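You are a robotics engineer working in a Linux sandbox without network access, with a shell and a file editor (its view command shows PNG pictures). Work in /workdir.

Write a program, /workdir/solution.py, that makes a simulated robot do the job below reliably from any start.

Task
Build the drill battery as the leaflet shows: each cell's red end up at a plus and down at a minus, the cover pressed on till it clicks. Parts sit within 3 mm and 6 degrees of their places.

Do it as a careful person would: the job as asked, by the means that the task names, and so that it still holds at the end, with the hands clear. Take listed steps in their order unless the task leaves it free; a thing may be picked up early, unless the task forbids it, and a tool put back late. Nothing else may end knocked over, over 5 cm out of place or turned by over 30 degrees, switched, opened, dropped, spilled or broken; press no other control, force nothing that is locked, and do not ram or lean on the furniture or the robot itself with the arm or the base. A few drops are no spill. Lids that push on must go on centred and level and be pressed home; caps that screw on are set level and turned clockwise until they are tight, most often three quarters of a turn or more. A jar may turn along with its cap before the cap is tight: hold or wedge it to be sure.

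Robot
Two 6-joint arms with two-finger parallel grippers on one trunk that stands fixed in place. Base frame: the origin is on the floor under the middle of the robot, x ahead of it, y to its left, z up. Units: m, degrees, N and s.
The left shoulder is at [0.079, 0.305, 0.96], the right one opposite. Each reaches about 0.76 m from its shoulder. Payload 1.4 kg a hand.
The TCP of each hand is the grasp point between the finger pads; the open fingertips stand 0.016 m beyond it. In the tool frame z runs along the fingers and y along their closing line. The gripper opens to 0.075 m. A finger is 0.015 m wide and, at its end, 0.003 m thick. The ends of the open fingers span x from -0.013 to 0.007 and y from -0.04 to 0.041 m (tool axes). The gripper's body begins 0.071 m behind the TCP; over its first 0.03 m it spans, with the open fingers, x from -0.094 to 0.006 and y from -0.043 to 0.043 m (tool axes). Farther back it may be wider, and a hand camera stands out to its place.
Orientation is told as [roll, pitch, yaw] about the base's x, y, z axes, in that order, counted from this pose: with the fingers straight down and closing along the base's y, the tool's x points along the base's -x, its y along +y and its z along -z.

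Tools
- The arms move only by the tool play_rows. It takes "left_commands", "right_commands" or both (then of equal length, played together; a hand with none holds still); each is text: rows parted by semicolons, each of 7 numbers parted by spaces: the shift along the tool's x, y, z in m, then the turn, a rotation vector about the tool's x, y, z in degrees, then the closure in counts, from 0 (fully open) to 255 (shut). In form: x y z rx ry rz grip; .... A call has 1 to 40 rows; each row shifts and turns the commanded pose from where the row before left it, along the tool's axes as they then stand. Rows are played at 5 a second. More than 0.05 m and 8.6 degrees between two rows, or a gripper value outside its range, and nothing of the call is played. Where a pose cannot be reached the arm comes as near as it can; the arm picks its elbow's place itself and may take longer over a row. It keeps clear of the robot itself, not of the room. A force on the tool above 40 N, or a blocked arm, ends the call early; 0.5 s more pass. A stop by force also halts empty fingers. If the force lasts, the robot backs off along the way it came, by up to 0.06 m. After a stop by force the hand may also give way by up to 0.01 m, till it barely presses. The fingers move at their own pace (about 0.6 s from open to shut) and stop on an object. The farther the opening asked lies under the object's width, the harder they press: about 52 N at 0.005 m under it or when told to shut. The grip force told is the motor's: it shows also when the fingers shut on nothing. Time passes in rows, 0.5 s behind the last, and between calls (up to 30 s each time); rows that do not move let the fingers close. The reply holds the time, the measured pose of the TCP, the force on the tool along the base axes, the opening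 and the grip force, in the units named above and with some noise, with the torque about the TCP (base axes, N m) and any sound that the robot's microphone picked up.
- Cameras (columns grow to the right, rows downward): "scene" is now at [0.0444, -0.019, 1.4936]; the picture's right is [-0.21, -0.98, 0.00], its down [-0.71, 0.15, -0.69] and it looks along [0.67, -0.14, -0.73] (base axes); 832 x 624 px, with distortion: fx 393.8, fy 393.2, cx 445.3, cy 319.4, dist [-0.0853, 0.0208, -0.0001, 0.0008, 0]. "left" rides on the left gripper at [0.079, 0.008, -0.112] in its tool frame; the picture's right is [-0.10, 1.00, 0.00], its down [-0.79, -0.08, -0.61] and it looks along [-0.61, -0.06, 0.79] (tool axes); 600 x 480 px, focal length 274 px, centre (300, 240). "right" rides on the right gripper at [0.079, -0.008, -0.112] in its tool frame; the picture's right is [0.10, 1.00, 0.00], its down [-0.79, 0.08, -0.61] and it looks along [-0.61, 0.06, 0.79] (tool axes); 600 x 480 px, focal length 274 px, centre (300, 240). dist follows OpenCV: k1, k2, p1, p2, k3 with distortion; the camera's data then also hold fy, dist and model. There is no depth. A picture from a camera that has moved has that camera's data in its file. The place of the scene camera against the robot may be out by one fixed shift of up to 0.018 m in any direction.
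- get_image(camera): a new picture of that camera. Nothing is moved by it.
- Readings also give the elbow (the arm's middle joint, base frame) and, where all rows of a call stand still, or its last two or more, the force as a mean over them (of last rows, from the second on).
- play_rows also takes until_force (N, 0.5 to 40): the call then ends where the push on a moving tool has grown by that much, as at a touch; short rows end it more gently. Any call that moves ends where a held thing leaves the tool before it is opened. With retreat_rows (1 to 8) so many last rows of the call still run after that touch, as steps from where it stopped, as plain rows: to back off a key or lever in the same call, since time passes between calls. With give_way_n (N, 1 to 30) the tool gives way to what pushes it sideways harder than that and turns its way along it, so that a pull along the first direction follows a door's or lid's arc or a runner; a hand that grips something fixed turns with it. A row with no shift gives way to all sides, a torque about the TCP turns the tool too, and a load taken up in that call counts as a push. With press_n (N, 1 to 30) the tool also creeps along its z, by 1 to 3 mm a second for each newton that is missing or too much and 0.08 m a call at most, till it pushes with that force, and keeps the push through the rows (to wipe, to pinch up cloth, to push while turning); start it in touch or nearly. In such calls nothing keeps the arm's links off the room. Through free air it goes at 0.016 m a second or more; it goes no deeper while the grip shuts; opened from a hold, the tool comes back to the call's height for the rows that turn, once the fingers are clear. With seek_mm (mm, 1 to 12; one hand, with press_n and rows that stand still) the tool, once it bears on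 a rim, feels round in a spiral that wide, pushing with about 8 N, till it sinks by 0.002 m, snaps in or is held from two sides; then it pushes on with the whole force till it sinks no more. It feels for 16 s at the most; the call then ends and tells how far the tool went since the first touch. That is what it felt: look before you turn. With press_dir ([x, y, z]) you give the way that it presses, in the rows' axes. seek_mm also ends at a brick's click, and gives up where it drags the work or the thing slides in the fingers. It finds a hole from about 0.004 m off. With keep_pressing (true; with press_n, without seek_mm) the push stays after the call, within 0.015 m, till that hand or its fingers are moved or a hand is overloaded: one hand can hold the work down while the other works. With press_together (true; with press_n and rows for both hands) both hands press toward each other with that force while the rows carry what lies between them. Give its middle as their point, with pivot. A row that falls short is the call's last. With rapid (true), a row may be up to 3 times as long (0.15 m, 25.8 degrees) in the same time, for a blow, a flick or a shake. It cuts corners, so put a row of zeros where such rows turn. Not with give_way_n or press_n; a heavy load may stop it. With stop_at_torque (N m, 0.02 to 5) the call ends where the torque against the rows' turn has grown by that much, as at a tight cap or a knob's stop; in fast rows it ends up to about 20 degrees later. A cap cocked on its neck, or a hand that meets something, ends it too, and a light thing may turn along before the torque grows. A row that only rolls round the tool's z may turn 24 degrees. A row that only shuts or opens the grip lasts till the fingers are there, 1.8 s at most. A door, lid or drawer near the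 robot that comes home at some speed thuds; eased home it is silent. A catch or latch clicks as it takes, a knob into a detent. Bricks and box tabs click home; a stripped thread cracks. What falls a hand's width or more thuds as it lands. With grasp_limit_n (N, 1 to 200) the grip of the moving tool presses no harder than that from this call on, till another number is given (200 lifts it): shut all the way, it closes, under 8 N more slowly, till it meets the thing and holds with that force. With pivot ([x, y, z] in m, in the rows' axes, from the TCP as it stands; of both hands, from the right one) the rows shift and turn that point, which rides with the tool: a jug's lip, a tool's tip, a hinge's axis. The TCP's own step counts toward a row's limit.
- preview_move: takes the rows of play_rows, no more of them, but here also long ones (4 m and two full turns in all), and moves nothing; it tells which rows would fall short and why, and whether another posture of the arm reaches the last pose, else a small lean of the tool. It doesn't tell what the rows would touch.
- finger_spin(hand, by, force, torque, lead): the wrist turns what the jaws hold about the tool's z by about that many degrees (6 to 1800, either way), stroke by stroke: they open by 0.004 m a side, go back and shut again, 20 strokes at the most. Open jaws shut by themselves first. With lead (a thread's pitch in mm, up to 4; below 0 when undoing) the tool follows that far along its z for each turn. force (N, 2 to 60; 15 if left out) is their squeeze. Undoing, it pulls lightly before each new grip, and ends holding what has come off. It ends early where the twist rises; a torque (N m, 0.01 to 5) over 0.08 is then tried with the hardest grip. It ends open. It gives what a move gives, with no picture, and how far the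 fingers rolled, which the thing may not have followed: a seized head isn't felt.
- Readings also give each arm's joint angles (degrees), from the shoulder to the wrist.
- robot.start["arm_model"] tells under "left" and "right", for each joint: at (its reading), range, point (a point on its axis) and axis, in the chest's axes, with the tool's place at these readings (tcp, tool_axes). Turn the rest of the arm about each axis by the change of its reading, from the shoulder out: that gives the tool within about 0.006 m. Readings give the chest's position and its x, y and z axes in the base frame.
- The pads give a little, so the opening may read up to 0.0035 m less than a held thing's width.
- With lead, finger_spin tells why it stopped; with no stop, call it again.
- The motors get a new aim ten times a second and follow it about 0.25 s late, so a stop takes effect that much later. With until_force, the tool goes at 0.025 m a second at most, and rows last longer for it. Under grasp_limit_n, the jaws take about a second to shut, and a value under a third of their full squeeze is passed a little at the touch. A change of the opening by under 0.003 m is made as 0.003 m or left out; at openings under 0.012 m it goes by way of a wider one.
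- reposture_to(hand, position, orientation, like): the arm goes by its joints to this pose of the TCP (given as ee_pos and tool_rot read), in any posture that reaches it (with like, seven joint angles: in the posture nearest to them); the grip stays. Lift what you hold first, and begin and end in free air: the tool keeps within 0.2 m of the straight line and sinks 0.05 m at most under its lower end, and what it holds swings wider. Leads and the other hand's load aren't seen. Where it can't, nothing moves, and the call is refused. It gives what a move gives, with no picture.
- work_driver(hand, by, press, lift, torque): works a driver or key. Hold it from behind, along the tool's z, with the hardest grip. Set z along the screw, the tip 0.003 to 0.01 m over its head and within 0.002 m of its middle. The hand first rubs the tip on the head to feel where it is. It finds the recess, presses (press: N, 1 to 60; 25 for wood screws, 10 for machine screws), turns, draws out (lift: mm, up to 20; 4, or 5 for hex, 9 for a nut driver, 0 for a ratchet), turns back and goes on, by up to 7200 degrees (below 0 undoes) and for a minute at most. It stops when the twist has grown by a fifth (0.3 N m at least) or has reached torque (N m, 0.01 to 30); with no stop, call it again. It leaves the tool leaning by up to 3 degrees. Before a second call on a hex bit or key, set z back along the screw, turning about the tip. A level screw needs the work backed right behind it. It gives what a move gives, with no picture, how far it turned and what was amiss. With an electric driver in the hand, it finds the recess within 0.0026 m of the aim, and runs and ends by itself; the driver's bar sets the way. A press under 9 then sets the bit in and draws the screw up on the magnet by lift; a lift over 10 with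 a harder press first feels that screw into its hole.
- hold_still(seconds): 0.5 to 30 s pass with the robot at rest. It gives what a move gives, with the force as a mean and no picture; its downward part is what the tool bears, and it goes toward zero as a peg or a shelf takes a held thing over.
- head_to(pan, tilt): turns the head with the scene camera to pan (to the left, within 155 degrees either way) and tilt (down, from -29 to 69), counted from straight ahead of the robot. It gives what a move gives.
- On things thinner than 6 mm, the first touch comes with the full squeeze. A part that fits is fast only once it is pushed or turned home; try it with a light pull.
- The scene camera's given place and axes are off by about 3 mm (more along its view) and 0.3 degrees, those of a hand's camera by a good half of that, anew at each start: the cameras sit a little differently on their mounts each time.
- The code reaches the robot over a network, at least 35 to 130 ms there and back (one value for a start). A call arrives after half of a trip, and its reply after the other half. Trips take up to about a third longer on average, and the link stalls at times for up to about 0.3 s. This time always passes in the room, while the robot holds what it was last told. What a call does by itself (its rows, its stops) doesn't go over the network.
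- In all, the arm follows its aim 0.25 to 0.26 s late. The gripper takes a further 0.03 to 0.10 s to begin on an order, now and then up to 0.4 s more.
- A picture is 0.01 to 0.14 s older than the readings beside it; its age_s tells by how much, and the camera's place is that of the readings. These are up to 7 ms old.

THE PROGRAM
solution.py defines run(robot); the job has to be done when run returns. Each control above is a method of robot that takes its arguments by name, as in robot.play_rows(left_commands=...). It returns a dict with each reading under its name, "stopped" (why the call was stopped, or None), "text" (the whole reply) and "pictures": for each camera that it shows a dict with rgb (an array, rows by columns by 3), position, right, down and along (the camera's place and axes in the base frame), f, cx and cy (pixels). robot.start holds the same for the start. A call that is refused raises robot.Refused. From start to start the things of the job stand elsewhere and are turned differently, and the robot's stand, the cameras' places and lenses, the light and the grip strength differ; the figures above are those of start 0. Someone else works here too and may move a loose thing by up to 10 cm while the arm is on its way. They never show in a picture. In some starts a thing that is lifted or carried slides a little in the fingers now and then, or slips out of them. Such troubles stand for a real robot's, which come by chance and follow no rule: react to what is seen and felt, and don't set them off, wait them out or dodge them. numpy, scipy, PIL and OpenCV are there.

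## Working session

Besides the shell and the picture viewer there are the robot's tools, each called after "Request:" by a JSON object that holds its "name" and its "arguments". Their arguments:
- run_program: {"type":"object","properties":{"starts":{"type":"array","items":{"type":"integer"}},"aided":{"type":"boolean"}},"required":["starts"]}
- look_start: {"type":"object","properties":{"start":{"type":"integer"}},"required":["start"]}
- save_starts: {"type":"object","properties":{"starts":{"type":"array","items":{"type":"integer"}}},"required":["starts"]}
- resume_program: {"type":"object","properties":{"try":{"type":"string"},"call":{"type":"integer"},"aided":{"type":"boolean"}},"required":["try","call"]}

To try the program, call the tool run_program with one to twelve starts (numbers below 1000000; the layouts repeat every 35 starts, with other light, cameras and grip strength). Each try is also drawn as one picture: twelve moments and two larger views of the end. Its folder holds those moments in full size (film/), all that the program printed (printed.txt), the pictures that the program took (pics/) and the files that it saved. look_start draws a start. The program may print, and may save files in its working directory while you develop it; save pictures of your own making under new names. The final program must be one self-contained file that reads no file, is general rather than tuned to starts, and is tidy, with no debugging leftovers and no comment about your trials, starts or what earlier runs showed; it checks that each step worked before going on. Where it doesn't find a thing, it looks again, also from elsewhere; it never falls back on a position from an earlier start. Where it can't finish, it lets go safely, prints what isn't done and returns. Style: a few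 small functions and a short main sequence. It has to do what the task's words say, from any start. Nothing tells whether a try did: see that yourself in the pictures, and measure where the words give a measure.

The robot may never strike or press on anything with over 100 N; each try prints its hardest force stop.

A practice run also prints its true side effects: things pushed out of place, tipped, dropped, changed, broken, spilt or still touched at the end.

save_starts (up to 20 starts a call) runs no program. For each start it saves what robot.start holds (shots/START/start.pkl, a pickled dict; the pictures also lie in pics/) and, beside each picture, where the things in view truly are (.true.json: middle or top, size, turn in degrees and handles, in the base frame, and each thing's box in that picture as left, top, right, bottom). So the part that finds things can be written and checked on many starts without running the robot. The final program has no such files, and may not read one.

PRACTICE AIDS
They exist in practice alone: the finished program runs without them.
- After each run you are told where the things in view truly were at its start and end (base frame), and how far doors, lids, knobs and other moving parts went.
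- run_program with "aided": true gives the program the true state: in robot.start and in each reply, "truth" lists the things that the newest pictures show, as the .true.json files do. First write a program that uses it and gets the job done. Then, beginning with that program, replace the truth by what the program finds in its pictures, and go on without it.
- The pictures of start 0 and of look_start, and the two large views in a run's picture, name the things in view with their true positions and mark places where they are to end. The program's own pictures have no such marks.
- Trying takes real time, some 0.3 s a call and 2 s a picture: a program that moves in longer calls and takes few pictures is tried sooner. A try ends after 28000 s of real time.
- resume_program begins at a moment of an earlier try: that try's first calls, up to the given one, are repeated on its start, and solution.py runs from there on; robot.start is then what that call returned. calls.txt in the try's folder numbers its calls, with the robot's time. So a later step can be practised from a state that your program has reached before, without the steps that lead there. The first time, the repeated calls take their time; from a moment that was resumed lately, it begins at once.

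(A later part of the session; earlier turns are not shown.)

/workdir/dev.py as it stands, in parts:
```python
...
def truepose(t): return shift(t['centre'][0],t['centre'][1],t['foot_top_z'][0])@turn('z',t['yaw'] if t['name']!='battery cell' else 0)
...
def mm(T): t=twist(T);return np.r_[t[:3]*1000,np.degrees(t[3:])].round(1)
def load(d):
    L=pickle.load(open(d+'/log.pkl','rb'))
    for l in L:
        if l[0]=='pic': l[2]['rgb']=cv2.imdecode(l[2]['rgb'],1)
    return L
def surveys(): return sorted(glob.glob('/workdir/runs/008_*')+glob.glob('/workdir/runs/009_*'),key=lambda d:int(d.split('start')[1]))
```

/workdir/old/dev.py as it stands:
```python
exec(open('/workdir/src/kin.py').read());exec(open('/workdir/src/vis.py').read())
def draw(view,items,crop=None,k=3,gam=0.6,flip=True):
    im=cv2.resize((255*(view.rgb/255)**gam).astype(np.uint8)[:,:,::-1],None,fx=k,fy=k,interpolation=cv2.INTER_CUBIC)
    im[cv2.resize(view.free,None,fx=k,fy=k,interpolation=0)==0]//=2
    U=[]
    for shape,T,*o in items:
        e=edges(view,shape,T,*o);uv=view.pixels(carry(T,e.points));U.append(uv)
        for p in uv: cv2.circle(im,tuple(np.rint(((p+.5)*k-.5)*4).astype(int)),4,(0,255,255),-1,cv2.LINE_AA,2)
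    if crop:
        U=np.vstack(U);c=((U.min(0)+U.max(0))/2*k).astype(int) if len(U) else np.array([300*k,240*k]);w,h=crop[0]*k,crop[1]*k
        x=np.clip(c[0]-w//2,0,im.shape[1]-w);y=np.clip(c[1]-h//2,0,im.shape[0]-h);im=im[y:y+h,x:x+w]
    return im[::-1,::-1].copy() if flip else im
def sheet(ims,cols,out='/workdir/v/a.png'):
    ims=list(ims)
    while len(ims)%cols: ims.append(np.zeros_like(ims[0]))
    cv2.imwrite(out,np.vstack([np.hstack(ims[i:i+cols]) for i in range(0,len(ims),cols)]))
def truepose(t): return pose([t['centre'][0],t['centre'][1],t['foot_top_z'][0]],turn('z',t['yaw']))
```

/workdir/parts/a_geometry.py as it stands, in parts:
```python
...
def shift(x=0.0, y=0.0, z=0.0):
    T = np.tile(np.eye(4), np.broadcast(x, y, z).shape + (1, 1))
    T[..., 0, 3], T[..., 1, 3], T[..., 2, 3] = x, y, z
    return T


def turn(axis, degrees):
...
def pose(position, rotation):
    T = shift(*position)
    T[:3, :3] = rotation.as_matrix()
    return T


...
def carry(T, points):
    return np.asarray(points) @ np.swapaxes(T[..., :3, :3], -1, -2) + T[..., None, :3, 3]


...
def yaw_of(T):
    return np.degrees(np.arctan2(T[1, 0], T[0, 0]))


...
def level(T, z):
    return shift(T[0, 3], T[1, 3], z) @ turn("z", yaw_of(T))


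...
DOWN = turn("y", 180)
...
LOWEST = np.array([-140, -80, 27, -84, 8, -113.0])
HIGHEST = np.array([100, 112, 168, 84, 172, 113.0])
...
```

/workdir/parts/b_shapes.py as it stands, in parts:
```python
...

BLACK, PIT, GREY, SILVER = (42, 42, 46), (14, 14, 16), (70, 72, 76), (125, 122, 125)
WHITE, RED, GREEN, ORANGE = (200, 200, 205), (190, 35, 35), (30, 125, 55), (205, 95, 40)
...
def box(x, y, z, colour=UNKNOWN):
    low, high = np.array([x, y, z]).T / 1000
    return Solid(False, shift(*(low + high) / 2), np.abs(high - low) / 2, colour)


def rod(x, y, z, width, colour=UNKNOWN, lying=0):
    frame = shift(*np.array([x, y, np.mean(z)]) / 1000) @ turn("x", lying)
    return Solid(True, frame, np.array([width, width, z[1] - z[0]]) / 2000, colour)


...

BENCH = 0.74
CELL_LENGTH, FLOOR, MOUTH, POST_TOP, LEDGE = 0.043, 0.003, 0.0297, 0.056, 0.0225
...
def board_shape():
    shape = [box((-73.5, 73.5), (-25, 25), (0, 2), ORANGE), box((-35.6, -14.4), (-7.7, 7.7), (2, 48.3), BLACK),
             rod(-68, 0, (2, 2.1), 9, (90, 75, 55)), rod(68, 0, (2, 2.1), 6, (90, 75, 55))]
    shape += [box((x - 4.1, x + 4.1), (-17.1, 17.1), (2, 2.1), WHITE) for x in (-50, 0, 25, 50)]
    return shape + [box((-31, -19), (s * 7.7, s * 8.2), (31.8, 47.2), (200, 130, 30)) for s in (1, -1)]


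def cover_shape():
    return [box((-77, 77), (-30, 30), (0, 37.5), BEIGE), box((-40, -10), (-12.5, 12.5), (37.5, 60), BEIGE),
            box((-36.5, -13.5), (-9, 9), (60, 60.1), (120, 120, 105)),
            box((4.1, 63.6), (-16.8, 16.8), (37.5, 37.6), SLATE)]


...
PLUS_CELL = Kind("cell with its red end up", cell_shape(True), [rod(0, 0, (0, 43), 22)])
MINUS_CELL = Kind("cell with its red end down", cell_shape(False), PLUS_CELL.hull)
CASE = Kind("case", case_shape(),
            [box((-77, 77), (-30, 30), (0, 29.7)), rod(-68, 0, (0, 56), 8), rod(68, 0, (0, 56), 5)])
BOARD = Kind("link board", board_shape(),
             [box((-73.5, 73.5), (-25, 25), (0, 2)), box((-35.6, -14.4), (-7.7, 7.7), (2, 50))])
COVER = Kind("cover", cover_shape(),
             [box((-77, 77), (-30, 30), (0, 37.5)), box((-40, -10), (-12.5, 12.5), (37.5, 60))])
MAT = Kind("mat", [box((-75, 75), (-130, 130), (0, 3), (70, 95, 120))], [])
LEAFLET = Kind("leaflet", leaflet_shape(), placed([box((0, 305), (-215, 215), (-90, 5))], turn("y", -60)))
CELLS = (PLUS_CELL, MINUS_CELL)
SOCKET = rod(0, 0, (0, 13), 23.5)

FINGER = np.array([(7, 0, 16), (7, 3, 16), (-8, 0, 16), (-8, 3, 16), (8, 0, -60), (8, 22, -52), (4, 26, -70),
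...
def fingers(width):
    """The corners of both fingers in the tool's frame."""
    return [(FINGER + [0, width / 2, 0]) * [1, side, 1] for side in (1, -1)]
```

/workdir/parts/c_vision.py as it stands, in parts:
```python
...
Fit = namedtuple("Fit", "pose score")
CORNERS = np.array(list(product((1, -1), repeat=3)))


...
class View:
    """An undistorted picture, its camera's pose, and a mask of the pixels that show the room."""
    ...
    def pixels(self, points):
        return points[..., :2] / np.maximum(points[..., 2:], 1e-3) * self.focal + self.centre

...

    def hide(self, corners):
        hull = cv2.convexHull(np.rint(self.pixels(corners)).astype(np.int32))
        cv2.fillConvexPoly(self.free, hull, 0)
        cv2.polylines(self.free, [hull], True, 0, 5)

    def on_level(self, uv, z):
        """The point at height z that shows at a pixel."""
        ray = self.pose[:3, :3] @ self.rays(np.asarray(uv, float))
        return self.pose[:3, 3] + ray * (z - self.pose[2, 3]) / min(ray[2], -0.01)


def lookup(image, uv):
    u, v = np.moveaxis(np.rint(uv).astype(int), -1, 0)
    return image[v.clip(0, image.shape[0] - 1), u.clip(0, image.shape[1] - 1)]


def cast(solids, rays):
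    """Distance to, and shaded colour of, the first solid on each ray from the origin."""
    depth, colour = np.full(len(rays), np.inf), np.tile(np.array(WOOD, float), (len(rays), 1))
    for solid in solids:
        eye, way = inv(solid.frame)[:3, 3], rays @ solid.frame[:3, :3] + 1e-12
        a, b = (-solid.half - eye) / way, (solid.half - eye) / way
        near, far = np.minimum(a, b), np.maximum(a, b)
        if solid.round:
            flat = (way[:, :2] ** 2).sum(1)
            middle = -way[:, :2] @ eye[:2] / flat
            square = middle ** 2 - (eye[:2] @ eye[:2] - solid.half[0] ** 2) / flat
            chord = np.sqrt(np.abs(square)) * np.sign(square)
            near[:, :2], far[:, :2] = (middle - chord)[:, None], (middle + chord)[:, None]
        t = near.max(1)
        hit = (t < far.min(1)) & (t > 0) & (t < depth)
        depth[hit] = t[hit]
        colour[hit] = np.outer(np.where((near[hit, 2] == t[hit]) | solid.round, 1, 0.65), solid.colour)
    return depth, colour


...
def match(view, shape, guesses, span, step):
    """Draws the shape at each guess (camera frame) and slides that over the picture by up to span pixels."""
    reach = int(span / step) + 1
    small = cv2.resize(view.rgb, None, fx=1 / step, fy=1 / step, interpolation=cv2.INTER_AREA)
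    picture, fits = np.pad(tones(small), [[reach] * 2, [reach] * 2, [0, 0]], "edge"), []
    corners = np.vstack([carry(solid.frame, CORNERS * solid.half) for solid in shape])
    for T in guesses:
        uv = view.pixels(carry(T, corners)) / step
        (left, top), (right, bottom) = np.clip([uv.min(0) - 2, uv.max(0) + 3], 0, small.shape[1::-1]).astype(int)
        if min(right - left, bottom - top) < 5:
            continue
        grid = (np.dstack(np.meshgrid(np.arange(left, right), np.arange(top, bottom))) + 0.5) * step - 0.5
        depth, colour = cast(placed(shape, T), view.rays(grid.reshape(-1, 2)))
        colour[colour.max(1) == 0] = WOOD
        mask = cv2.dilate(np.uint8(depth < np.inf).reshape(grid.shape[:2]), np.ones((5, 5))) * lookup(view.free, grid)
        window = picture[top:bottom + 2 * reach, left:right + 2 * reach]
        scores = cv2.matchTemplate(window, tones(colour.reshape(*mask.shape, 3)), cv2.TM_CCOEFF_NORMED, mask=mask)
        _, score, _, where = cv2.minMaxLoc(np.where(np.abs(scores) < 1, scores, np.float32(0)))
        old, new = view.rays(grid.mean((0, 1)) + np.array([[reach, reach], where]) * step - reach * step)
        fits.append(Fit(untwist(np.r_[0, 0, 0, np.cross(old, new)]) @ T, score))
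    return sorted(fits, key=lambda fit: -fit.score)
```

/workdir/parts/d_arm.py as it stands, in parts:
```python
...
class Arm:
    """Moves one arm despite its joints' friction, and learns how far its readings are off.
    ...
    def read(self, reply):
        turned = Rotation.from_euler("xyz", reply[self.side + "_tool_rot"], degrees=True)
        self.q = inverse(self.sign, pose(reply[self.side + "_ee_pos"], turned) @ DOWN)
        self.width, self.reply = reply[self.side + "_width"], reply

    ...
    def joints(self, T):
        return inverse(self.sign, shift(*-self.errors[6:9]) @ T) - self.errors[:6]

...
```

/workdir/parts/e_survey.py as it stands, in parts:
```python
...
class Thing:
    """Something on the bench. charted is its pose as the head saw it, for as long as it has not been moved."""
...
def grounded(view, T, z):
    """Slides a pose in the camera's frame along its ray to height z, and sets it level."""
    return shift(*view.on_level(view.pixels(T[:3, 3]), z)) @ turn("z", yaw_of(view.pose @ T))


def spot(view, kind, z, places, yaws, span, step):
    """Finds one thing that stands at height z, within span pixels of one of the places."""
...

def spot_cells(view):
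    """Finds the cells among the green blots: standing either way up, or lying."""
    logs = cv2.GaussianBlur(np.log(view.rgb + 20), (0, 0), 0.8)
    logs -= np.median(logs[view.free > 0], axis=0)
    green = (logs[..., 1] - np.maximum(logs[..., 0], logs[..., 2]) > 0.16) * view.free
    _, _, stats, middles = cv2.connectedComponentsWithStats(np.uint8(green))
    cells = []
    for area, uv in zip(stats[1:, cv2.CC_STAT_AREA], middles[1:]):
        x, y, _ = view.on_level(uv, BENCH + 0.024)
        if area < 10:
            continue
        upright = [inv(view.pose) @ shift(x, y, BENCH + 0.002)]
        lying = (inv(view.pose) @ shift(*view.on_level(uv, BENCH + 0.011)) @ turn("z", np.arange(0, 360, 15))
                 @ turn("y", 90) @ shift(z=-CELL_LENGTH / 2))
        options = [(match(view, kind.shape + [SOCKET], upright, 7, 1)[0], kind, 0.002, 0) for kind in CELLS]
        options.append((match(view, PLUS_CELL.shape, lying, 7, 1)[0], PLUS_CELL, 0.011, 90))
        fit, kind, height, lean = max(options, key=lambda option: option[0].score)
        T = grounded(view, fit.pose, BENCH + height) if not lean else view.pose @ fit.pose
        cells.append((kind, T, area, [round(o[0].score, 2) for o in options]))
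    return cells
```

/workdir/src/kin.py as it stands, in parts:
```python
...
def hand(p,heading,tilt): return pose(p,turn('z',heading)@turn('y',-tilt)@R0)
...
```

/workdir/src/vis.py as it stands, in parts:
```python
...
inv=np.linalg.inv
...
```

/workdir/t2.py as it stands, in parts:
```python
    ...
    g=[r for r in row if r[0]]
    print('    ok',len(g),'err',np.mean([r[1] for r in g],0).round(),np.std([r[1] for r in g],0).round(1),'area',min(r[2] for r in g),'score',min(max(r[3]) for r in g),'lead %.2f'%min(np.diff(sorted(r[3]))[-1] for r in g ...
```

View /workdir/v/a.png

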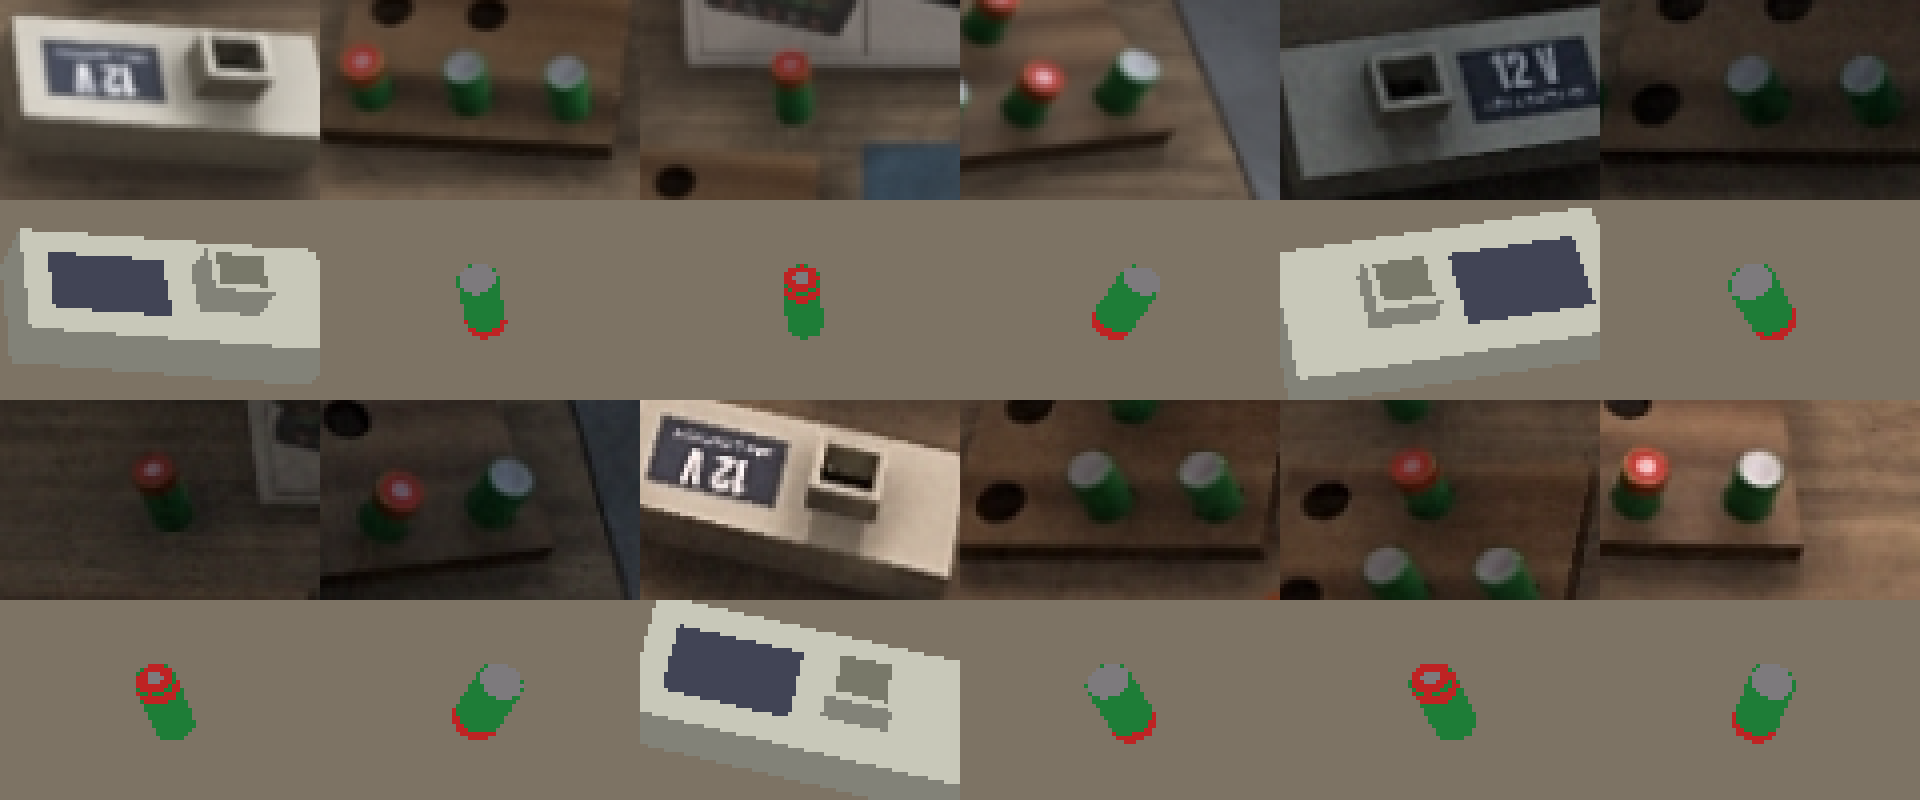

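```bash
cd /workdir && python - <<'E'
p='parts/b_shapes.py';s=open(p).read()
a=s.index('BLACK, PIT');b=s.index('def box')
s=s[:a]+'''BLACK, PIT, GREY, SILVER = (36, 36, 40), (12, 12, 14), (65, 66, 70), (150, 150, 158)
WHITE, RED, GREEN, ORANGE = (190, 190, 195), (165, 35, 30), (22, 90, 38), (180, 80, 35)
BEIGE, SLATE, WOOD, UNKNOWN = (200, 198, 180), (85, 88, 110), (102, 85, 70), (0, 0, 0)


'''+s[b:]
s=s.replace("(120, 120, 105)","(70, 68, 55)").replace("(90, 75, 55)","(70, 58, 45)")
open(p,'w').write(s)
p='parts/c_vision.py';s=open(p).read()
s=s.replace("solid.round, 1, 0.65)","solid.round, 1, 0.6)")
open(p,'w').write(s)
p='parts/e_survey.py';s=open(p).read()
a=s.index('        upright =')
s=s[:a]+'''        options = [(match(view, shape, [inv(view.pose) @ shift(x, y, z)], 4, 1)[0], kind, z) for kind, z, shape in (
            (PLUS_CELL, BENCH, PLUS_CELL.shape), (PLUS_CELL, BENCH + 0.004, PLUS_CELL.shape + [SOCKET]),
            (MINUS_CELL, BENCH + 0.004, MINUS_CELL.shape + [SOCKET]))]
        fit, kind, z = max(options, key=lambda option: option[0].score)
        cells.append((kind, grounded(view, fit.pose, z), area, [round(o[0].score, 2) for o in options]))
    return cells
'''
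open(p,'w').write(s)
E
sed -i "s/np.diff(sorted(r\[3\]))\[-1\]/abs(max(r[3][:2])-r[3][2])/" t2.py; python t2.py | cut -c1-250
```

```text
0 leaf 0.59 [701.5 -80.6  -0.8] mat 0.17 [ 575.8 -110.5   -7.1]  case 0.84 [6. 6.] -1 board 0.88 [7. 9.] -0 cover 0.72 [ 8. -0.] -1 4.8s
    ok 10 err [9. 5.] [1.6 4.2] area 60 score 0.68 lead 0.02 BAD []
1 leaf 0.57 [626.  -40.6  -5.2] mat 0.15 [515.4 -60.7  -6.7]  case 0.79 [-1.  5.] -1 board 0.87 [-0.  9.] 1 cover 0.69 [-1.  2.] 1 5.7s
    ok 10 err [1. 5.] [1.6 3.2] area 87 score 0.69 lead 0.04 BAD []
2 leaf 0.55 [641.1   0.1   0. ] mat 0.18 [516.5 -11.3   2.6]  case 0.83 [11.  5.] 1 board 0.88 [11.  4.] 0 cover 0.82 [13.  3.] -1 6.2s
    ok 10 err [12.  5.] [1.3 1.8] area 106 score 0.74 lead 0.10 BAD []
3 leaf 0.55 [692.5 -57.7   0.3] mat 0.15 [564.5 -61.8  -0.2]  case 0.87 [9. 6.] -1 board 0.86 [10.  4.] -0 cover 0.75 [9. 4.] 1 5.2s
    ok 10 err [9. 5.] [1.  1.4] area 66 score 0.77 lead 0.10 BAD [([0.57, 0.89], 10, [0.42, 0.36, 0.57])]
4 leaf 0.55 [625.5 -71.8  -0.7] mat 0.22 [ 521.2 -118.8    1.5]  case 0.82 [13. -3.] -0 board 0.88 [13. -1.] 1 cover 0.78 [13. -4.] -0 5.2s
    ok 10 err [14. -3.] [1.7 2.8] area 63 score 0.72 lead 0.07 BAD []
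5 leaf 0.58 [ 541.4 -109.5    0.2] mat 0.15 [ 410.1 -112.7   -0.2]  case 0.78 [4. 6.] -0 board 0.88 [5. 7.] 1 cover 0.76 [3. 3.] -1 6.3s
    ok 9 err [4. 5.] [1.3 1.3] area 65 score 0.66 lead 0.01 BAD [([3.0, 5.0], 72, [0.63, 0.6, 0.65])]
6 leaf 0.59 [638.8  57.2  -0.4] mat 0.36 [523.2  -7.6  -8.3]  case 0.74 [3. 9.] -2 board 0.89 [ 4. 13.] -1 cover 0.71 [3. 4.] 0 6.4s
    ok 10 err [5. 8.] [1.6 4.9] area 90 score 0.69 lead 0.01 BAD []
7 leaf 0.54 [572.7  30.   -1.4] mat 0.15 [448.   25.8   5.9]  case 0.82 [ 4. -1.] -1 board 0.88 [3. 1.] -1 cover 0.79 [ 1. -3.] -2 5.5s
    ok 10 err [ 4. -2.] [2.5 3.7] area 67 score 0.76 lead 0.13 BAD []
8 leaf 0.55 [617.6 -73.1  -0.6] mat 0.17 [ 506.  -120.    -1.5]  case 0.75 [-5. -4.] -0 board 0.85 [-2. -4.] 1 cover 0.76 [-5. -6.] -1 6.8s
    ok 10 err [-4. -5.] [1.  1.6] area 111 score 0.73 lead 0.06 BAD []
9 leaf 0.54 [624.3 -16.6  -0.9] mat 0.15 [501.8  27.5  -1.5]  case 0.81 [-6. -8.] 1 board 0.89 [-3. -7.] -0 cover 0.76 [-4. -8.] -1 5.6s
    ok 10 err [-4. -8.] [1.9 1.2] area 76 score 0.76 lead 0.10 BAD []
11 leaf 0.57 [688.2 -17.3  -0.8] mat 0.25 [557.8  43.7  -0.7]  case 0.84 [ 3. -5.] -0 board 0.86 [ 1. -2.] -0 cover 0.73 [ 3. -8.] 1 5.0s
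    ok 10 err [ 3. -4.] [2.1 4.1] area 70 score 0.65 lead 0.02 BAD []
13 leaf 0.55 [628.4  95.   -1.4] mat 0.14 [510.9  93.1  -0.1]  case 0.83 [7. 7.] -0 board 0.88 [ 5. 10.] 1 cover 0.76 [6. 6.] 0 5.1s
    ok 10 err [7. 9.] [1.1 2.6] area 69 score 0.69 lead 0.04 BAD []
14 leaf 0.55 [ 538.5 -165.9   -1.7] mat 0.13 [ 412.6 -126.4    1.1]  case 0.79 [  7. -10.] 0 board 0.86 [  8. -11.] 1 cover 0.73 [  9. -13.] -1 6.2s
    ok 9 err [  7. -10.] [1.8 2.3] area 93 score 0.74 lead 0.09 BAD [([8.0, -11.0], 115, [0.65, 0.65, 0.67])]
15 leaf 0.58 [520.5  11.1   3.9] mat 0.15 [400.5 -12.6  -0.7]  case 0.82 [-6.  3.] -2 board 0.86 [-5.  4.] -1 cover 0.78 [-6.  3.] -0 6.1s
    ok 10 err [-5.  3.] [1.2 1.5] area 71 score 0.67 lead 0.02 BAD []
17 leaf 0.56 [680.6 102.6  -1.6] mat 0.15 [553.8  41.2   0.8]  case 0.84 [-1.  7.] 2 board 0.89 [-1.  8.] 0 cover 0.71 [-0.  4.] 2 5.7s
    ok 10 err [-1.  6.] [1.3 2.2] area 94 score 0.69 lead 0.04 BAD []
18 leaf 0.55 [534.1 -43.7   0.5] mat 0.12 [414.1 -22.6   0.7]  case 0.74 [ 7. -7.] -0 board 0.86 [ 6. -3.] 0 cover 0.79 [ 6. -8.] 1 5.1s
    ok 10 err [ 7. -8.] [1.7 3.2] area 63 score 0.73 lead 0.09 BAD [([0.57, 0.97], 17, [0.11, 0.02, 0.17]), ([0.58, 0.91], 10, [0.18, 0.13, 0.26]), ([0.55, 0.89], 14, [0.18, 0.33, 0.18])]
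19 leaf 0.53 [ 624.2 -147.2   -1.5] mat 0.16 [ 496.5 -111.8    4.1]  case 0.87 [-0.  6.] -1 board 0.87 [-1.  6.] 0 cover 0.77 [-2.  3.] -1 4.7s
    ok 10 err [-1.  4.] [2.1 2. ] area 84 score 0.66 lead 0.10 BAD [([0.66, 0.88], 13, [0.17, 0.07, 0.24]), ([0.53, 0.88], 242, [0.44, 0.3, 0.43]), ([0.51, 0.85], 120, [0.23, 0.24, 0.5]), ([0.35, 0.84], 15, [0.14, 0.4, 0.53])]
```

```bash
cd /workdir && python - <<'E'
p='parts/c_vision.py';s=open(p).read()
s=s.replace('''    small = cv2.resize(view.rgb, None,''','''    shown = np.where(view.free[..., None], view.rgb, np.median(view.rgb[view.free > 0][::20], axis=0))
    small = cv2.resize(shown, None,''')
s=s.replace('''    corners = np.vstack([carry(solid.frame, CORNERS * solid.half) for solid in shape])
    for T in guesses:
        uv = view.pixels(carry(T, corners)) / step
''','''    points = corners(shape)
    for T in guesses:
        uv = view.pixels(carry(T, points)) / step
''')
s=s.replace('CORNERS = np.array(list(product((1, -1), repeat=3)))\n','')
s=s.replace('''    def hide(self, corners):
        hull = cv2.convexHull(np.rint(self.pixels(corners))''','''    def hide(self, points):
        hull = cv2.convexHull(np.rint(self.pixels(points))''')
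open(p,'w').write(s)
p='parts/b_shapes.py';s=open(p).read()
s=s.replace('''BENCH = 0.74''','''def corners(shape):
    signs = np.array(list(product((1, -1), repeat=3)))
    return np.vstack([carry(solid.frame, signs * solid.half) for solid in shape])


def distance(points, solid):
    """How far each point lies outside the solid."""
    local = np.abs((points - solid.frame[:3, 3]) @ solid.frame[:3, :3])
    if solid.round:
        local[..., 0], local[..., 1] = np.hypot(local[..., 0], local[..., 1]), -1
    over = local - solid.half
    return norm(over.clip(0), axis=-1) + over.max(-1).clip(None, 0)


BENCH = 0.74''')
s=s.replace('SOCKET = rod(0, 0, (0, 13), 23.5)','SOCKET = rod(0, 0, (0, 13), 23.5)\nPLATFORM = box((-300, 155), (-450, 450), (700, 900))')
open(p,'w').write(s)
p='parts/e_survey.py';s=open(p).read()
s=s[:s.index('def spot_cells')]+'''def spot_cells(view, mat):
    """Takes each green blot near the mat for a standing cell, and tells by its top which way up it is."""
    logs = cv2.GaussianBlur(np.log(view.rgb + 20), (0, 0), 0.8)
    logs -= np.median(logs[view.free > 0], axis=0)
    red, green, blue = np.moveaxis(logs, 2, 0)
    blots = np.uint8(green - np.maximum(red, blue) > 0.16) * view.free
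    _, _, stats, middles = cv2.connectedComponentsWithStats(blots)
    redness, cells = cv2.dilate(red - np.maximum(green, blue), np.ones((5, 5))), []
    for uv in middles[1:][stats[1:, cv2.CC_STAT_AREA] > 20]:
        x, y, _ = view.on_level(uv, BENCH + 0.026)
        if abs(x - mat.pose[0, 3]) > 0.35 or abs(y - mat.pose[1, 3]) > 0.55:
            continue
        top = view.pixels(carry(inv(view.pose), [(x, y, BENCH + 0.046)]))[0]
        kind, z = PLUS_CELL if lookup(redness, top) > 0.25 else MINUS_CELL, BENCH + 0.002
        fit = match(view, kind.shape + [SOCKET], [inv(view.pose) @ shift(x, y, z)], 4, 1)[0]
        cells.append(Thing(kind, shift(*grounded(view, fit.pose, z)[:3, 3])))
        cells[-1].info = (lookup(redness, top), fit.score)  #DBG
    return cells


def chart(view, wanted):
    """Finds the leaflet, the mat, the wanted parts and the loose cells in the head's picture."""
    leaflet = Thing(LEAFLET, spot(view, LEAFLET, BENCH, [(x, 0) for x in np.arange(0.45, 0.8, 0.06)], [0], 130, 4).pose)
    sheet = inv(view.pose) @ leaflet.pose @ turn("y", -60)
    view.hide(carry(sheet, list(product((0.025, 0.31), (-0.2, 0.2), [0]))))
    x, y, _ = leaflet.pose[:3, 3]
    things = [leaflet]
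    for kind in wanted:
        z = BENCH + 0.003 * (kind is CASE)
        fit = spot(view, kind, z, [(x - 0.17, y + side) for side in (-0.3, 0, 0.3)], np.arange(0, 360, 15), 100, 2)
        if fit.score > 0.5:
            things.append(Thing(kind, fit.pose))
            things[-1].info = fit.score  #DBG
    for thing in things:
        if thing.kind is CASE:
            view.hide(carry(inv(view.pose), corners(thing.hull())))
    mat = Thing(MAT, spot(view, MAT, BENCH, [(x - 0.12, y)], [0], 80, 2).pose)
    return things + [mat] + spot_cells(view, mat)
'''
open(p,'w').write(s)
E
cat > t2.py <<'E'
from dev import *
W={}
for d in surveys():
    s=int(d.split('start')[1])
    P=[l for l in load(d) if l[0]=='pic'];th=P[0][3];v=View(P[0][2]);t0=time.time()
    T=chart(v,(CASE,BOARD,COVER));W[s]=[(t.kind.name,t.pose) for t in T]
    out=[]
    for t in T:
        if t.kind in(CASE,BOARD,COVER):
            tr=truepose([x for x in th if x['name'].endswith(t.kind.name)][0]);out.append('%.2f %s %.0f'%(t.info,((t.pose-tr)[:2,3]*1000).round(),yaw_of(inv(tr)@t.pose)))
        elif t.kind is MAT: out.append('mat %s'%mm(t.pose)[[0,1,5]])
    C=[t for t in th if t['name']=='battery cell'];row=[]
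    for c in T:
        if c.kind not in CELLS: continue
        t=min(C,key=lambda t:norm(c.pose[:2,3]-t['centre'][:2]));e=(c.pose[:2,3]-t['centre'][:2])*1000
        row.append((norm(e)<30 and (t['tilt']==0)==(c.kind is PLUS_CELL),e,*c.info,t['tilt']))
    print(s,*out,'| ok',sum(r[0] for r in row),len(row),np.mean([r[1] for r in row],0).round(),np.std([r[1] for r in row],0).round(1),'red %.2f %.2f'%(max(r[2] for r in row if r[4]),min(r[2] for r in row if not r[4])),'sc %.2f'%min(r[3] for r in row))
pickle.dump(W,open('v/worlds.pkl','wb'))
E
python t2.py | cut -c1-250
```

```text
0 0.84 [7. 7.] 1 0.88 [7. 9.] -1 0.72 [ 8. -1.] 1 mat [ 567.4 -110.2   -1.2] | ok 10 10 [10.  4.] [2.5 4.6] red -0.27 0.49 sc 0.68
1 0.79 [-1.  6.] 1 0.87 [-0. 10.] -0 0.69 [-1.  2.] 1 mat [506.8 -60.4  -0.5] | ok 10 10 [1. 5.] [1.4 3.2] red -0.33 0.46 sc 0.66
2 0.85 [12.  5.] 1 0.89 [12.  4.] 0 0.83 [13.  2.] 1 mat [517.6 -11.4  -0.4] | ok 10 10 [12.  4.] [2.2 1.5] red -0.35 0.48 sc 0.65
3 0.87 [10.  4.] -1 0.87 [9. 5.] -0 0.76 [9. 4.] 0 mat [565.  -61.8  -0.2] | ok 10 10 [8. 5.] [2.3 1.5] red -0.24 0.51 sc 0.71
4 0.81 [12. -3.] 1 0.88 [12. -1.] -1 0.76 [12. -5.] 1 mat [ 521.3 -116.7    1.6] | ok 10 10 [13. -4.] [2.  2.7] red -0.23 0.43 sc 0.71
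5 0.78 [5. 5.] -1 0.87 [4. 6.] 1 0.77 [4. 2.] 1 mat [ 410.5 -112.1   -0.2] | ok 10 10 [4. 4.] [1.7 1.7] red -0.29 0.46 sc 0.62
6 0.75 [4. 9.] -1 0.90 [ 4. 13.] 0 0.72 [3. 4.] -1 mat [512.6  -5.7  -2.2] | ok 10 10 [5. 7.] [1.1 4.6] red -0.27 0.53 sc 0.67
7 0.82 [ 3. -2.] -1 0.88 [2. 1.] -1 0.78 [ 0. -4.] 1 mat [458.5  34.    0.3] | ok 10 10 [ 3. -1.] [1.6 3. ] red -0.21 0.45 sc 0.68
8 0.73 [-5. -4.] -2 0.86 [-2. -4.] 0 0.78 [-5. -6.] 1 mat [ 504.  -119.8   -1.6] | ok 10 10 [-4. -5.] [1.2 1.7] red -0.20 0.48 sc 0.67
9 0.80 [-5. -7.] -0 0.89 [-3. -6.] 1 0.77 [-3. -8.] -0 mat [500.1  27.4  -1.5] | ok 10 10 [-5. -8.] [2.3 1.2] red -0.25 0.54 sc 0.71
11 0.83 [ 3. -6.] -1 0.85 [ 1. -0.] -1 0.74 [ 3. -8.] 1 mat [557.  -13.    0.1] | ok 10 10 [ 3. -4.] [2.2 3.9] red -0.25 0.44 sc 0.66
13 0.82 [6. 9.] -0 0.89 [ 7. 10.] 1 0.76 [5. 6.] 0 mat [512.7  94.9  -0. ] | ok 10 10 [7. 9.] [1.1 2.7] red -0.25 0.49 sc 0.68
14 0.77 [  6. -11.] -1 0.86 [  7. -12.] -1 0.74 [  9. -13.] -1 mat [ 411.6 -125.4    1.2] | ok 10 10 [  8. -11.] [2.2 2.4] red -0.31 0.43 sc 0.64
15 0.82 [-5.  5.] 0 0.85 [-6.  4.] -2 0.78 [-5.  3.] -1 mat [399.6 -12.6  -0.8] | ok 10 10 [-6.  3.] [1.2 1. ] red -0.29 0.45 sc 0.63
17 0.83 [-3.  5.] -1 0.89 [-1.  9.] -1 0.72 [-0.  4.] -0 mat [553.6  41.    0.8] | ok 10 10 [-1.  6.] [1.4 2.1] red -0.29 0.52 sc 0.69
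18 0.76 [ 6. -8.] 0 0.86 [ 5. -4.] 0 0.78 [ 5. -8.] 1 mat [412.5 -22.5   0.5] | ok 10 10 [ 7. -8.] [1.7 2.8] red -0.20 0.44 sc 0.71
19 0.86 [-1.  4.] 0 0.87 [-1.  7.] -1 0.77 [-1.  3.] -0 mat [ 506.  -110.6   -1.7] | ok 10 10 [-1.  4.] [2.  1.6] red -0.21 0.44 sc 0.56
```

```bash
cd /workdir && sed -i 's/lookup(redness, top) > 0.25/lookup(redness, top) > 0.12/' parts/e_survey.py && cat > parts/f_plan.py <<'E'
# ---------------------------------------------------------------- planning grips and ways

Grip = namedtuple("Grip", "point heading width opening")
Plan = namedtuple("Plan", "cost arm grip grasp start goal")

CELL_GRIP = Grip((0, 0, 38), 0, 0.022, 0.046)
GRIPS = {
    CASE.name: [Grip((0, 0, 19), h, 0.060, 0.075) for h in (0, 180)]
    + [Grip((-68, 0, 45), h, 0.008, 0.032) for h in range(0, 360, 30)],
    BOARD.name: [Grip((-25, 0, 36), h, 0.021 if h % 180 else 0.015, 0.042) for h in range(0, 360, 90)],
    COVER.name: [Grip((-25, 0, 52), h, 0.030 if h % 180 else 0.025, 0.052) for h in range(0, 360, 90)],
}
TILTS = np.arange(-45, 66, 5)
SPINS = np.arange(0, 360, 15)
LIFT = 0.06


def grasp_pose(grip, tilt):
    """The tool's pose in the part's frame, with the fingers' ends on the grip's point."""
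    return shift(*np.array(grip.point) / 1000) @ turn("z", grip.heading) @ turn("y", -tilt) @ DOWN @ shift(z=-0.008)


def hand_balls(width):
    """Centres (tool frame) and radii of balls that stand for the hand."""
    fingers_ = [a + share * (b - a) for f in fingers(width) for a, b in f[[(0, 4), (1, 5), (2, 9), (3, 10)], :]
                for share in (0, 0.12, 0.3, 0.6, 1)]
    body = list(product((-0.094, -0.042, 0.01), (-0.046 - width / 2, -0.03, 0.03, 0.046 + width / 2), [-0.071]))
    bulk = [(0.079, 0, -0.112), (0.04, 0, -0.125), (-0.044, 0, -0.13), (-0.044, 0, -0.19)]
    return np.vstack([fingers_, body, bulk]), np.r_[np.zeros(len(fingers_) + len(body)), 0.02, 0.02, 0.05, 0.05]


def clearance(tools, width, solids, load=()):
    """The least gap between the hand (with the load's points) and the bench or the solids, for each tool pose."""
    centres, radii = hand_balls(width)
    points = carry(tools, np.vstack([centres, *load]))
    gaps = points[..., 2] - BENCH - 0.004
    for solid in solids:
        gaps = np.minimum(gaps, distance(points, solid))
    return (gaps - np.pad(radii, (0, gaps.shape[-1] - len(radii)))).min(-1)


def strain(arm, tools):
    """How near tool poses bring the joints to their limits; infinite beyond them."""
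    q = arm.joints(tools)
    room = np.minimum(q - LOWEST, HIGHEST - q)
    twisted = 0.4 * ((q[..., 4] - 90) / 90) ** 2 + 0.2 * (q[..., 5] / 110) ** 2
    return np.where(room.min(-1) > 0, np.exp(-room / 8).sum(-1) + twisted, np.inf)


def stance_cost(arm, tools, rise, width, solids):
    """The cost of coming down from rise above each tool pose."""
    cost = np.maximum(strain(arm, tools), strain(arm, shift(z=rise) @ tools))
    able = np.isfinite(cost)
    if solids and able.any():
        gap = np.min([clearance(shift(z=z) @ tools[able], width, solids) for z in (0, 0.02, rise)], 0)
        cost[able] += np.where(gap > 0.001, 3 * np.exp(-gap / 0.005), np.inf)
    return cost


def plan_transfer(arms, kind, start, goal, rise, solids):
    """The cheapest arm and grip that take a part from start to goal; a cell may spin about its own axis."""
    spins = turn("z", SPINS if kind in CELLS else np.zeros(1))[:, None]
    plans = []
    for arm, grip in product(arms, GRIPS.get(kind.name, [CELL_GRIP])):
        grasps = grasp_pose(grip, TILTS)
        taking = stance_cost(arm, start @ spins @ grasps, LIFT, grip.opening, solids)
        leaving = stance_cost(arm, goal @ spins @ grasps, rise, grip.width + 0.01, solids)
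        total = taking.min(0) + leaving.min(0) + ((TILTS - 10) / 35) ** 2 + 0.7 * (grip.width < 0.01)
        k = total.argmin()
        plans.append(Plan(total[k], arm, grip, grasps[k], start @ spins[taking[:, k].argmin(), 0],
                          goal @ spins[leaving[:, k].argmin(), 0]))
    return min(plans, key=lambda plan: plan.cost)
E
cat >> dev.py <<'E'
class FakeRobot:
    def __init__(s,k=0): s.start=pickle.load(open(f'/workdir/shots/{k}/start.pkl','rb'))
KINDS={k.name:k for k in (CASE,BOARD,COVER,MAT,LEAFLET,PLUS_CELL,MINUS_CELL)}
def tilt_of(p): return round(float(np.degrees(np.arccos(-p.grasp[2,2]))*np.sign(-p.grasp[2,0] or 1)*-1))
E
cat > t4.py <<'E'
from dev import *
W=pickle.load(open('v/worlds.pkl','rb'));R=FakeRobot();arms=[Arm(R,s) for s in('left','right')]
f=lambda p:'%s%.1f/%d'%(p.arm.side[0],p.cost,tilt_of(p))
for s,w in W.items():
    T=[Thing(KINDS[n],p) for n,p in w];g=lambda K:[t for t in T if t.kind is K][0]
    case,board,cover,mat=g(CASE),g(BOARD),g(COVER),g(MAT);t0=time.time()
    sol=lambda *ex:[PLATFORM]+[h for t in T if t not in ex for h in t.hull()]
    def rate(C,full):
        cells=[t for t in T if t.kind in CELLS]
        b=plan_transfer(arms,BOARD,board.pose,C@shift(z=.046),.04,sol(board,case,*cells) if full else [])
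        c=plan_transfer(arms,COVER,cover.pose,C@shift(z=.0225),.09,sol(cover,case,board,*cells) if full else [])
        return b,c
    b,c=rate(case.pose,1);line='%d stay %s %s'%(s,f(b),f(c))
    best=[]
    for dx,dy,yaw in product((-.04,-.02,0),(-.05,0,.05),range(0,360,30)):
        C=level(mat.pose@shift(dx,dy),.743)@turn('z',yaw)
        if np.abs(carry(inv(mat.pose)@C,[(x,y,0) for x in(-.05,.05) for y in(-.0125,.0125)])[:,0]).max()>.07: continue
        b,c=rate(C,0);best.append((b.cost+c.cost,dx,dy,yaw,C))
    best.sort(key=lambda b:b[0]);_,dx,dy,yaw,C=best[0];b,c=rate(C,1)
    k=plan_transfer(arms,CASE,case.pose,C,.06,sol(case))
    line+=' | move %s %s %s: %s %s case %s w%d n%d | cells '%(dx,dy,yaw,f(b),f(c),f(k),k.grip.width*1000,sum(np.isfinite(b[0]) for b in best))
    case.pose=C
    P=[plan_transfer(arms,t.kind,t.pose,C@shift(0,0,.019),.05,sol(t)) for t in T if t.kind in CELLS]
    print(line,*[f(p) for p in sorted(P,key=lambda p:-p.cost)[:4]],'%.0fs'%(time.time()-t0))
E
python t4.py
```

```text
0 stay r0.8/-35 r0.2/-20 | move -0.02 -0.05 60: r0.7/-35 r0.2/-20 case r0.8/-15 w8 n39 | cells  l1.8/-50 l1.6/-50 l1.5/-50 r1.3/-45 2s
1 stay l0.3/-15 r1.4/5 | move -0.02 0.05 30: l0.2/-20 r0.2/-20 case r0.9/-15 w8 n46 | cells  l1.5/-40 r0.4/-25 r0.4/-20 l0.3/-20 2s
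2 stay l2.0/-50 r1.5/-45 | move -0.04 -0.05 90: r0.2/-15 r0.1/-15 case l2.6/-50 w8 n60 | cells  r0.9/-40 l0.4/-25 l0.4/-25 l0.4/-25 2s
3 stay r0.8/-35 linf/45 | move -0.02 -0.05 330: r0.3/-20 r0.3/-25 case linf/45 w60 n28 | cells  l1.9/-55 l1.2/-40 l1.2/-40 l1.1/-40 2s
4 stay r0.8/-30 r0.1/-15 | move -0.02 -0.05 330: r0.7/-30 r0.1/-15 case r0.7/-10 w8 n50 | cells  l1.3/-45 l1.2/-45 l1.2/-45 r0.9/-35 2s
5 stay l1.1/-5 r0.2/-10 | move -0.02 -0.05 330: r0.3/-15 r0.1/-10 case r0.8/-10 w8 n70 | cells  l1.7/-45 l0.5/-30 l0.5/-30 r0.4/-25 2s
6 stay l1.0/5 r0.7/-10 | move -0.02 0 330: l0.2/-15 r0.2/-25 case r1.0/-15 w8 n52 | cells  r0.4/-25 l0.4/-25 l0.4/-25 r0.3/-20 2s
7 stay linf/45 l0.2/-20 | move -0.02 0.05 0: l0.2/-10 l0.2/-20 case l0.8/-10 w8 n69 | cells  l1.2/-45 r0.4/-20 r0.4/-20 r0.4/-25 2s
8 stay r0.2/-15 r0.4/-15 | move -0.02 -0.05 300: r0.2/-15 r0.1/-15 case r0.9/-15 w8 n67 | cells  l1.0/-40 l1.0/-40 r0.7/-35 r0.7/-35 2s
9 stay l0.2/-20 linf/45 | move -0.02 0.05 0: l0.2/-15 l0.2/-20 case l0.9/-20 w8 n60 | cells  r0.5/-25 r0.5/-25 r0.5/-25 r0.5/-25 2s
11 stay r1.6/-50 r1.6/-30 | move -0.02 0.05 0: l0.5/-20 r0.9/-35 case linf/45 w60 n49 | cells  r1.1/-40 l0.7/-35 r0.6/-30 r0.6/-30 1s
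13 stay linf/45 linf/45 | move -0.02 0.05 60: l0.1/-15 l0.2/-20 case l2.9/10 w8 n59 | cells  r1.0/-40 r0.9/-40 l0.8/-35 l0.8/-35 2s
14 stay r0.2/-15 r0.5/-15 | move -0.02 -0.05 300: r0.1/-5 r0.2/-5 case r0.8/-15 w8 n72 | cells  l1.8/-50 l0.6/-30 r0.2/-20 r0.2/-15 3s
15 stay l0.9/10 l1.1/-5 | move -0.02 0.05 330: l0.1/-10 l0.1/-15 case l1.1/-15 w8 n78 | cells  r0.3/-15 l0.3/-10 r0.2/-15 r0.2/-10 3s
17 stay l1.2/-30 r0.9/-40 | move -0.02 -0.05 330: l0.5/-25 r0.4/-30 case linf/45 w60 n45 | cells  r3.8/-60 l0.7/-35 l0.5/-25 l0.5/-25 2s
18 stay l0.9/-10 r0.7/-5 | move -0.04 0.05 90: l0.3/-10 l0.2/-15 case r1.2/-5 w8 n78 | cells  r0.2/-15 r0.2/-10 l0.2/-10 l0.1/-10 3s
19 stay r0.3/-20 r1.1/-25 | move -0.02 -0.05 330: r0.1/-10 r0.1/-15 case r1.0/-15 w8 n65 | cells  l1.8/-45 l1.2/-40 l0.9/-40 r0.7/-35 2s
```

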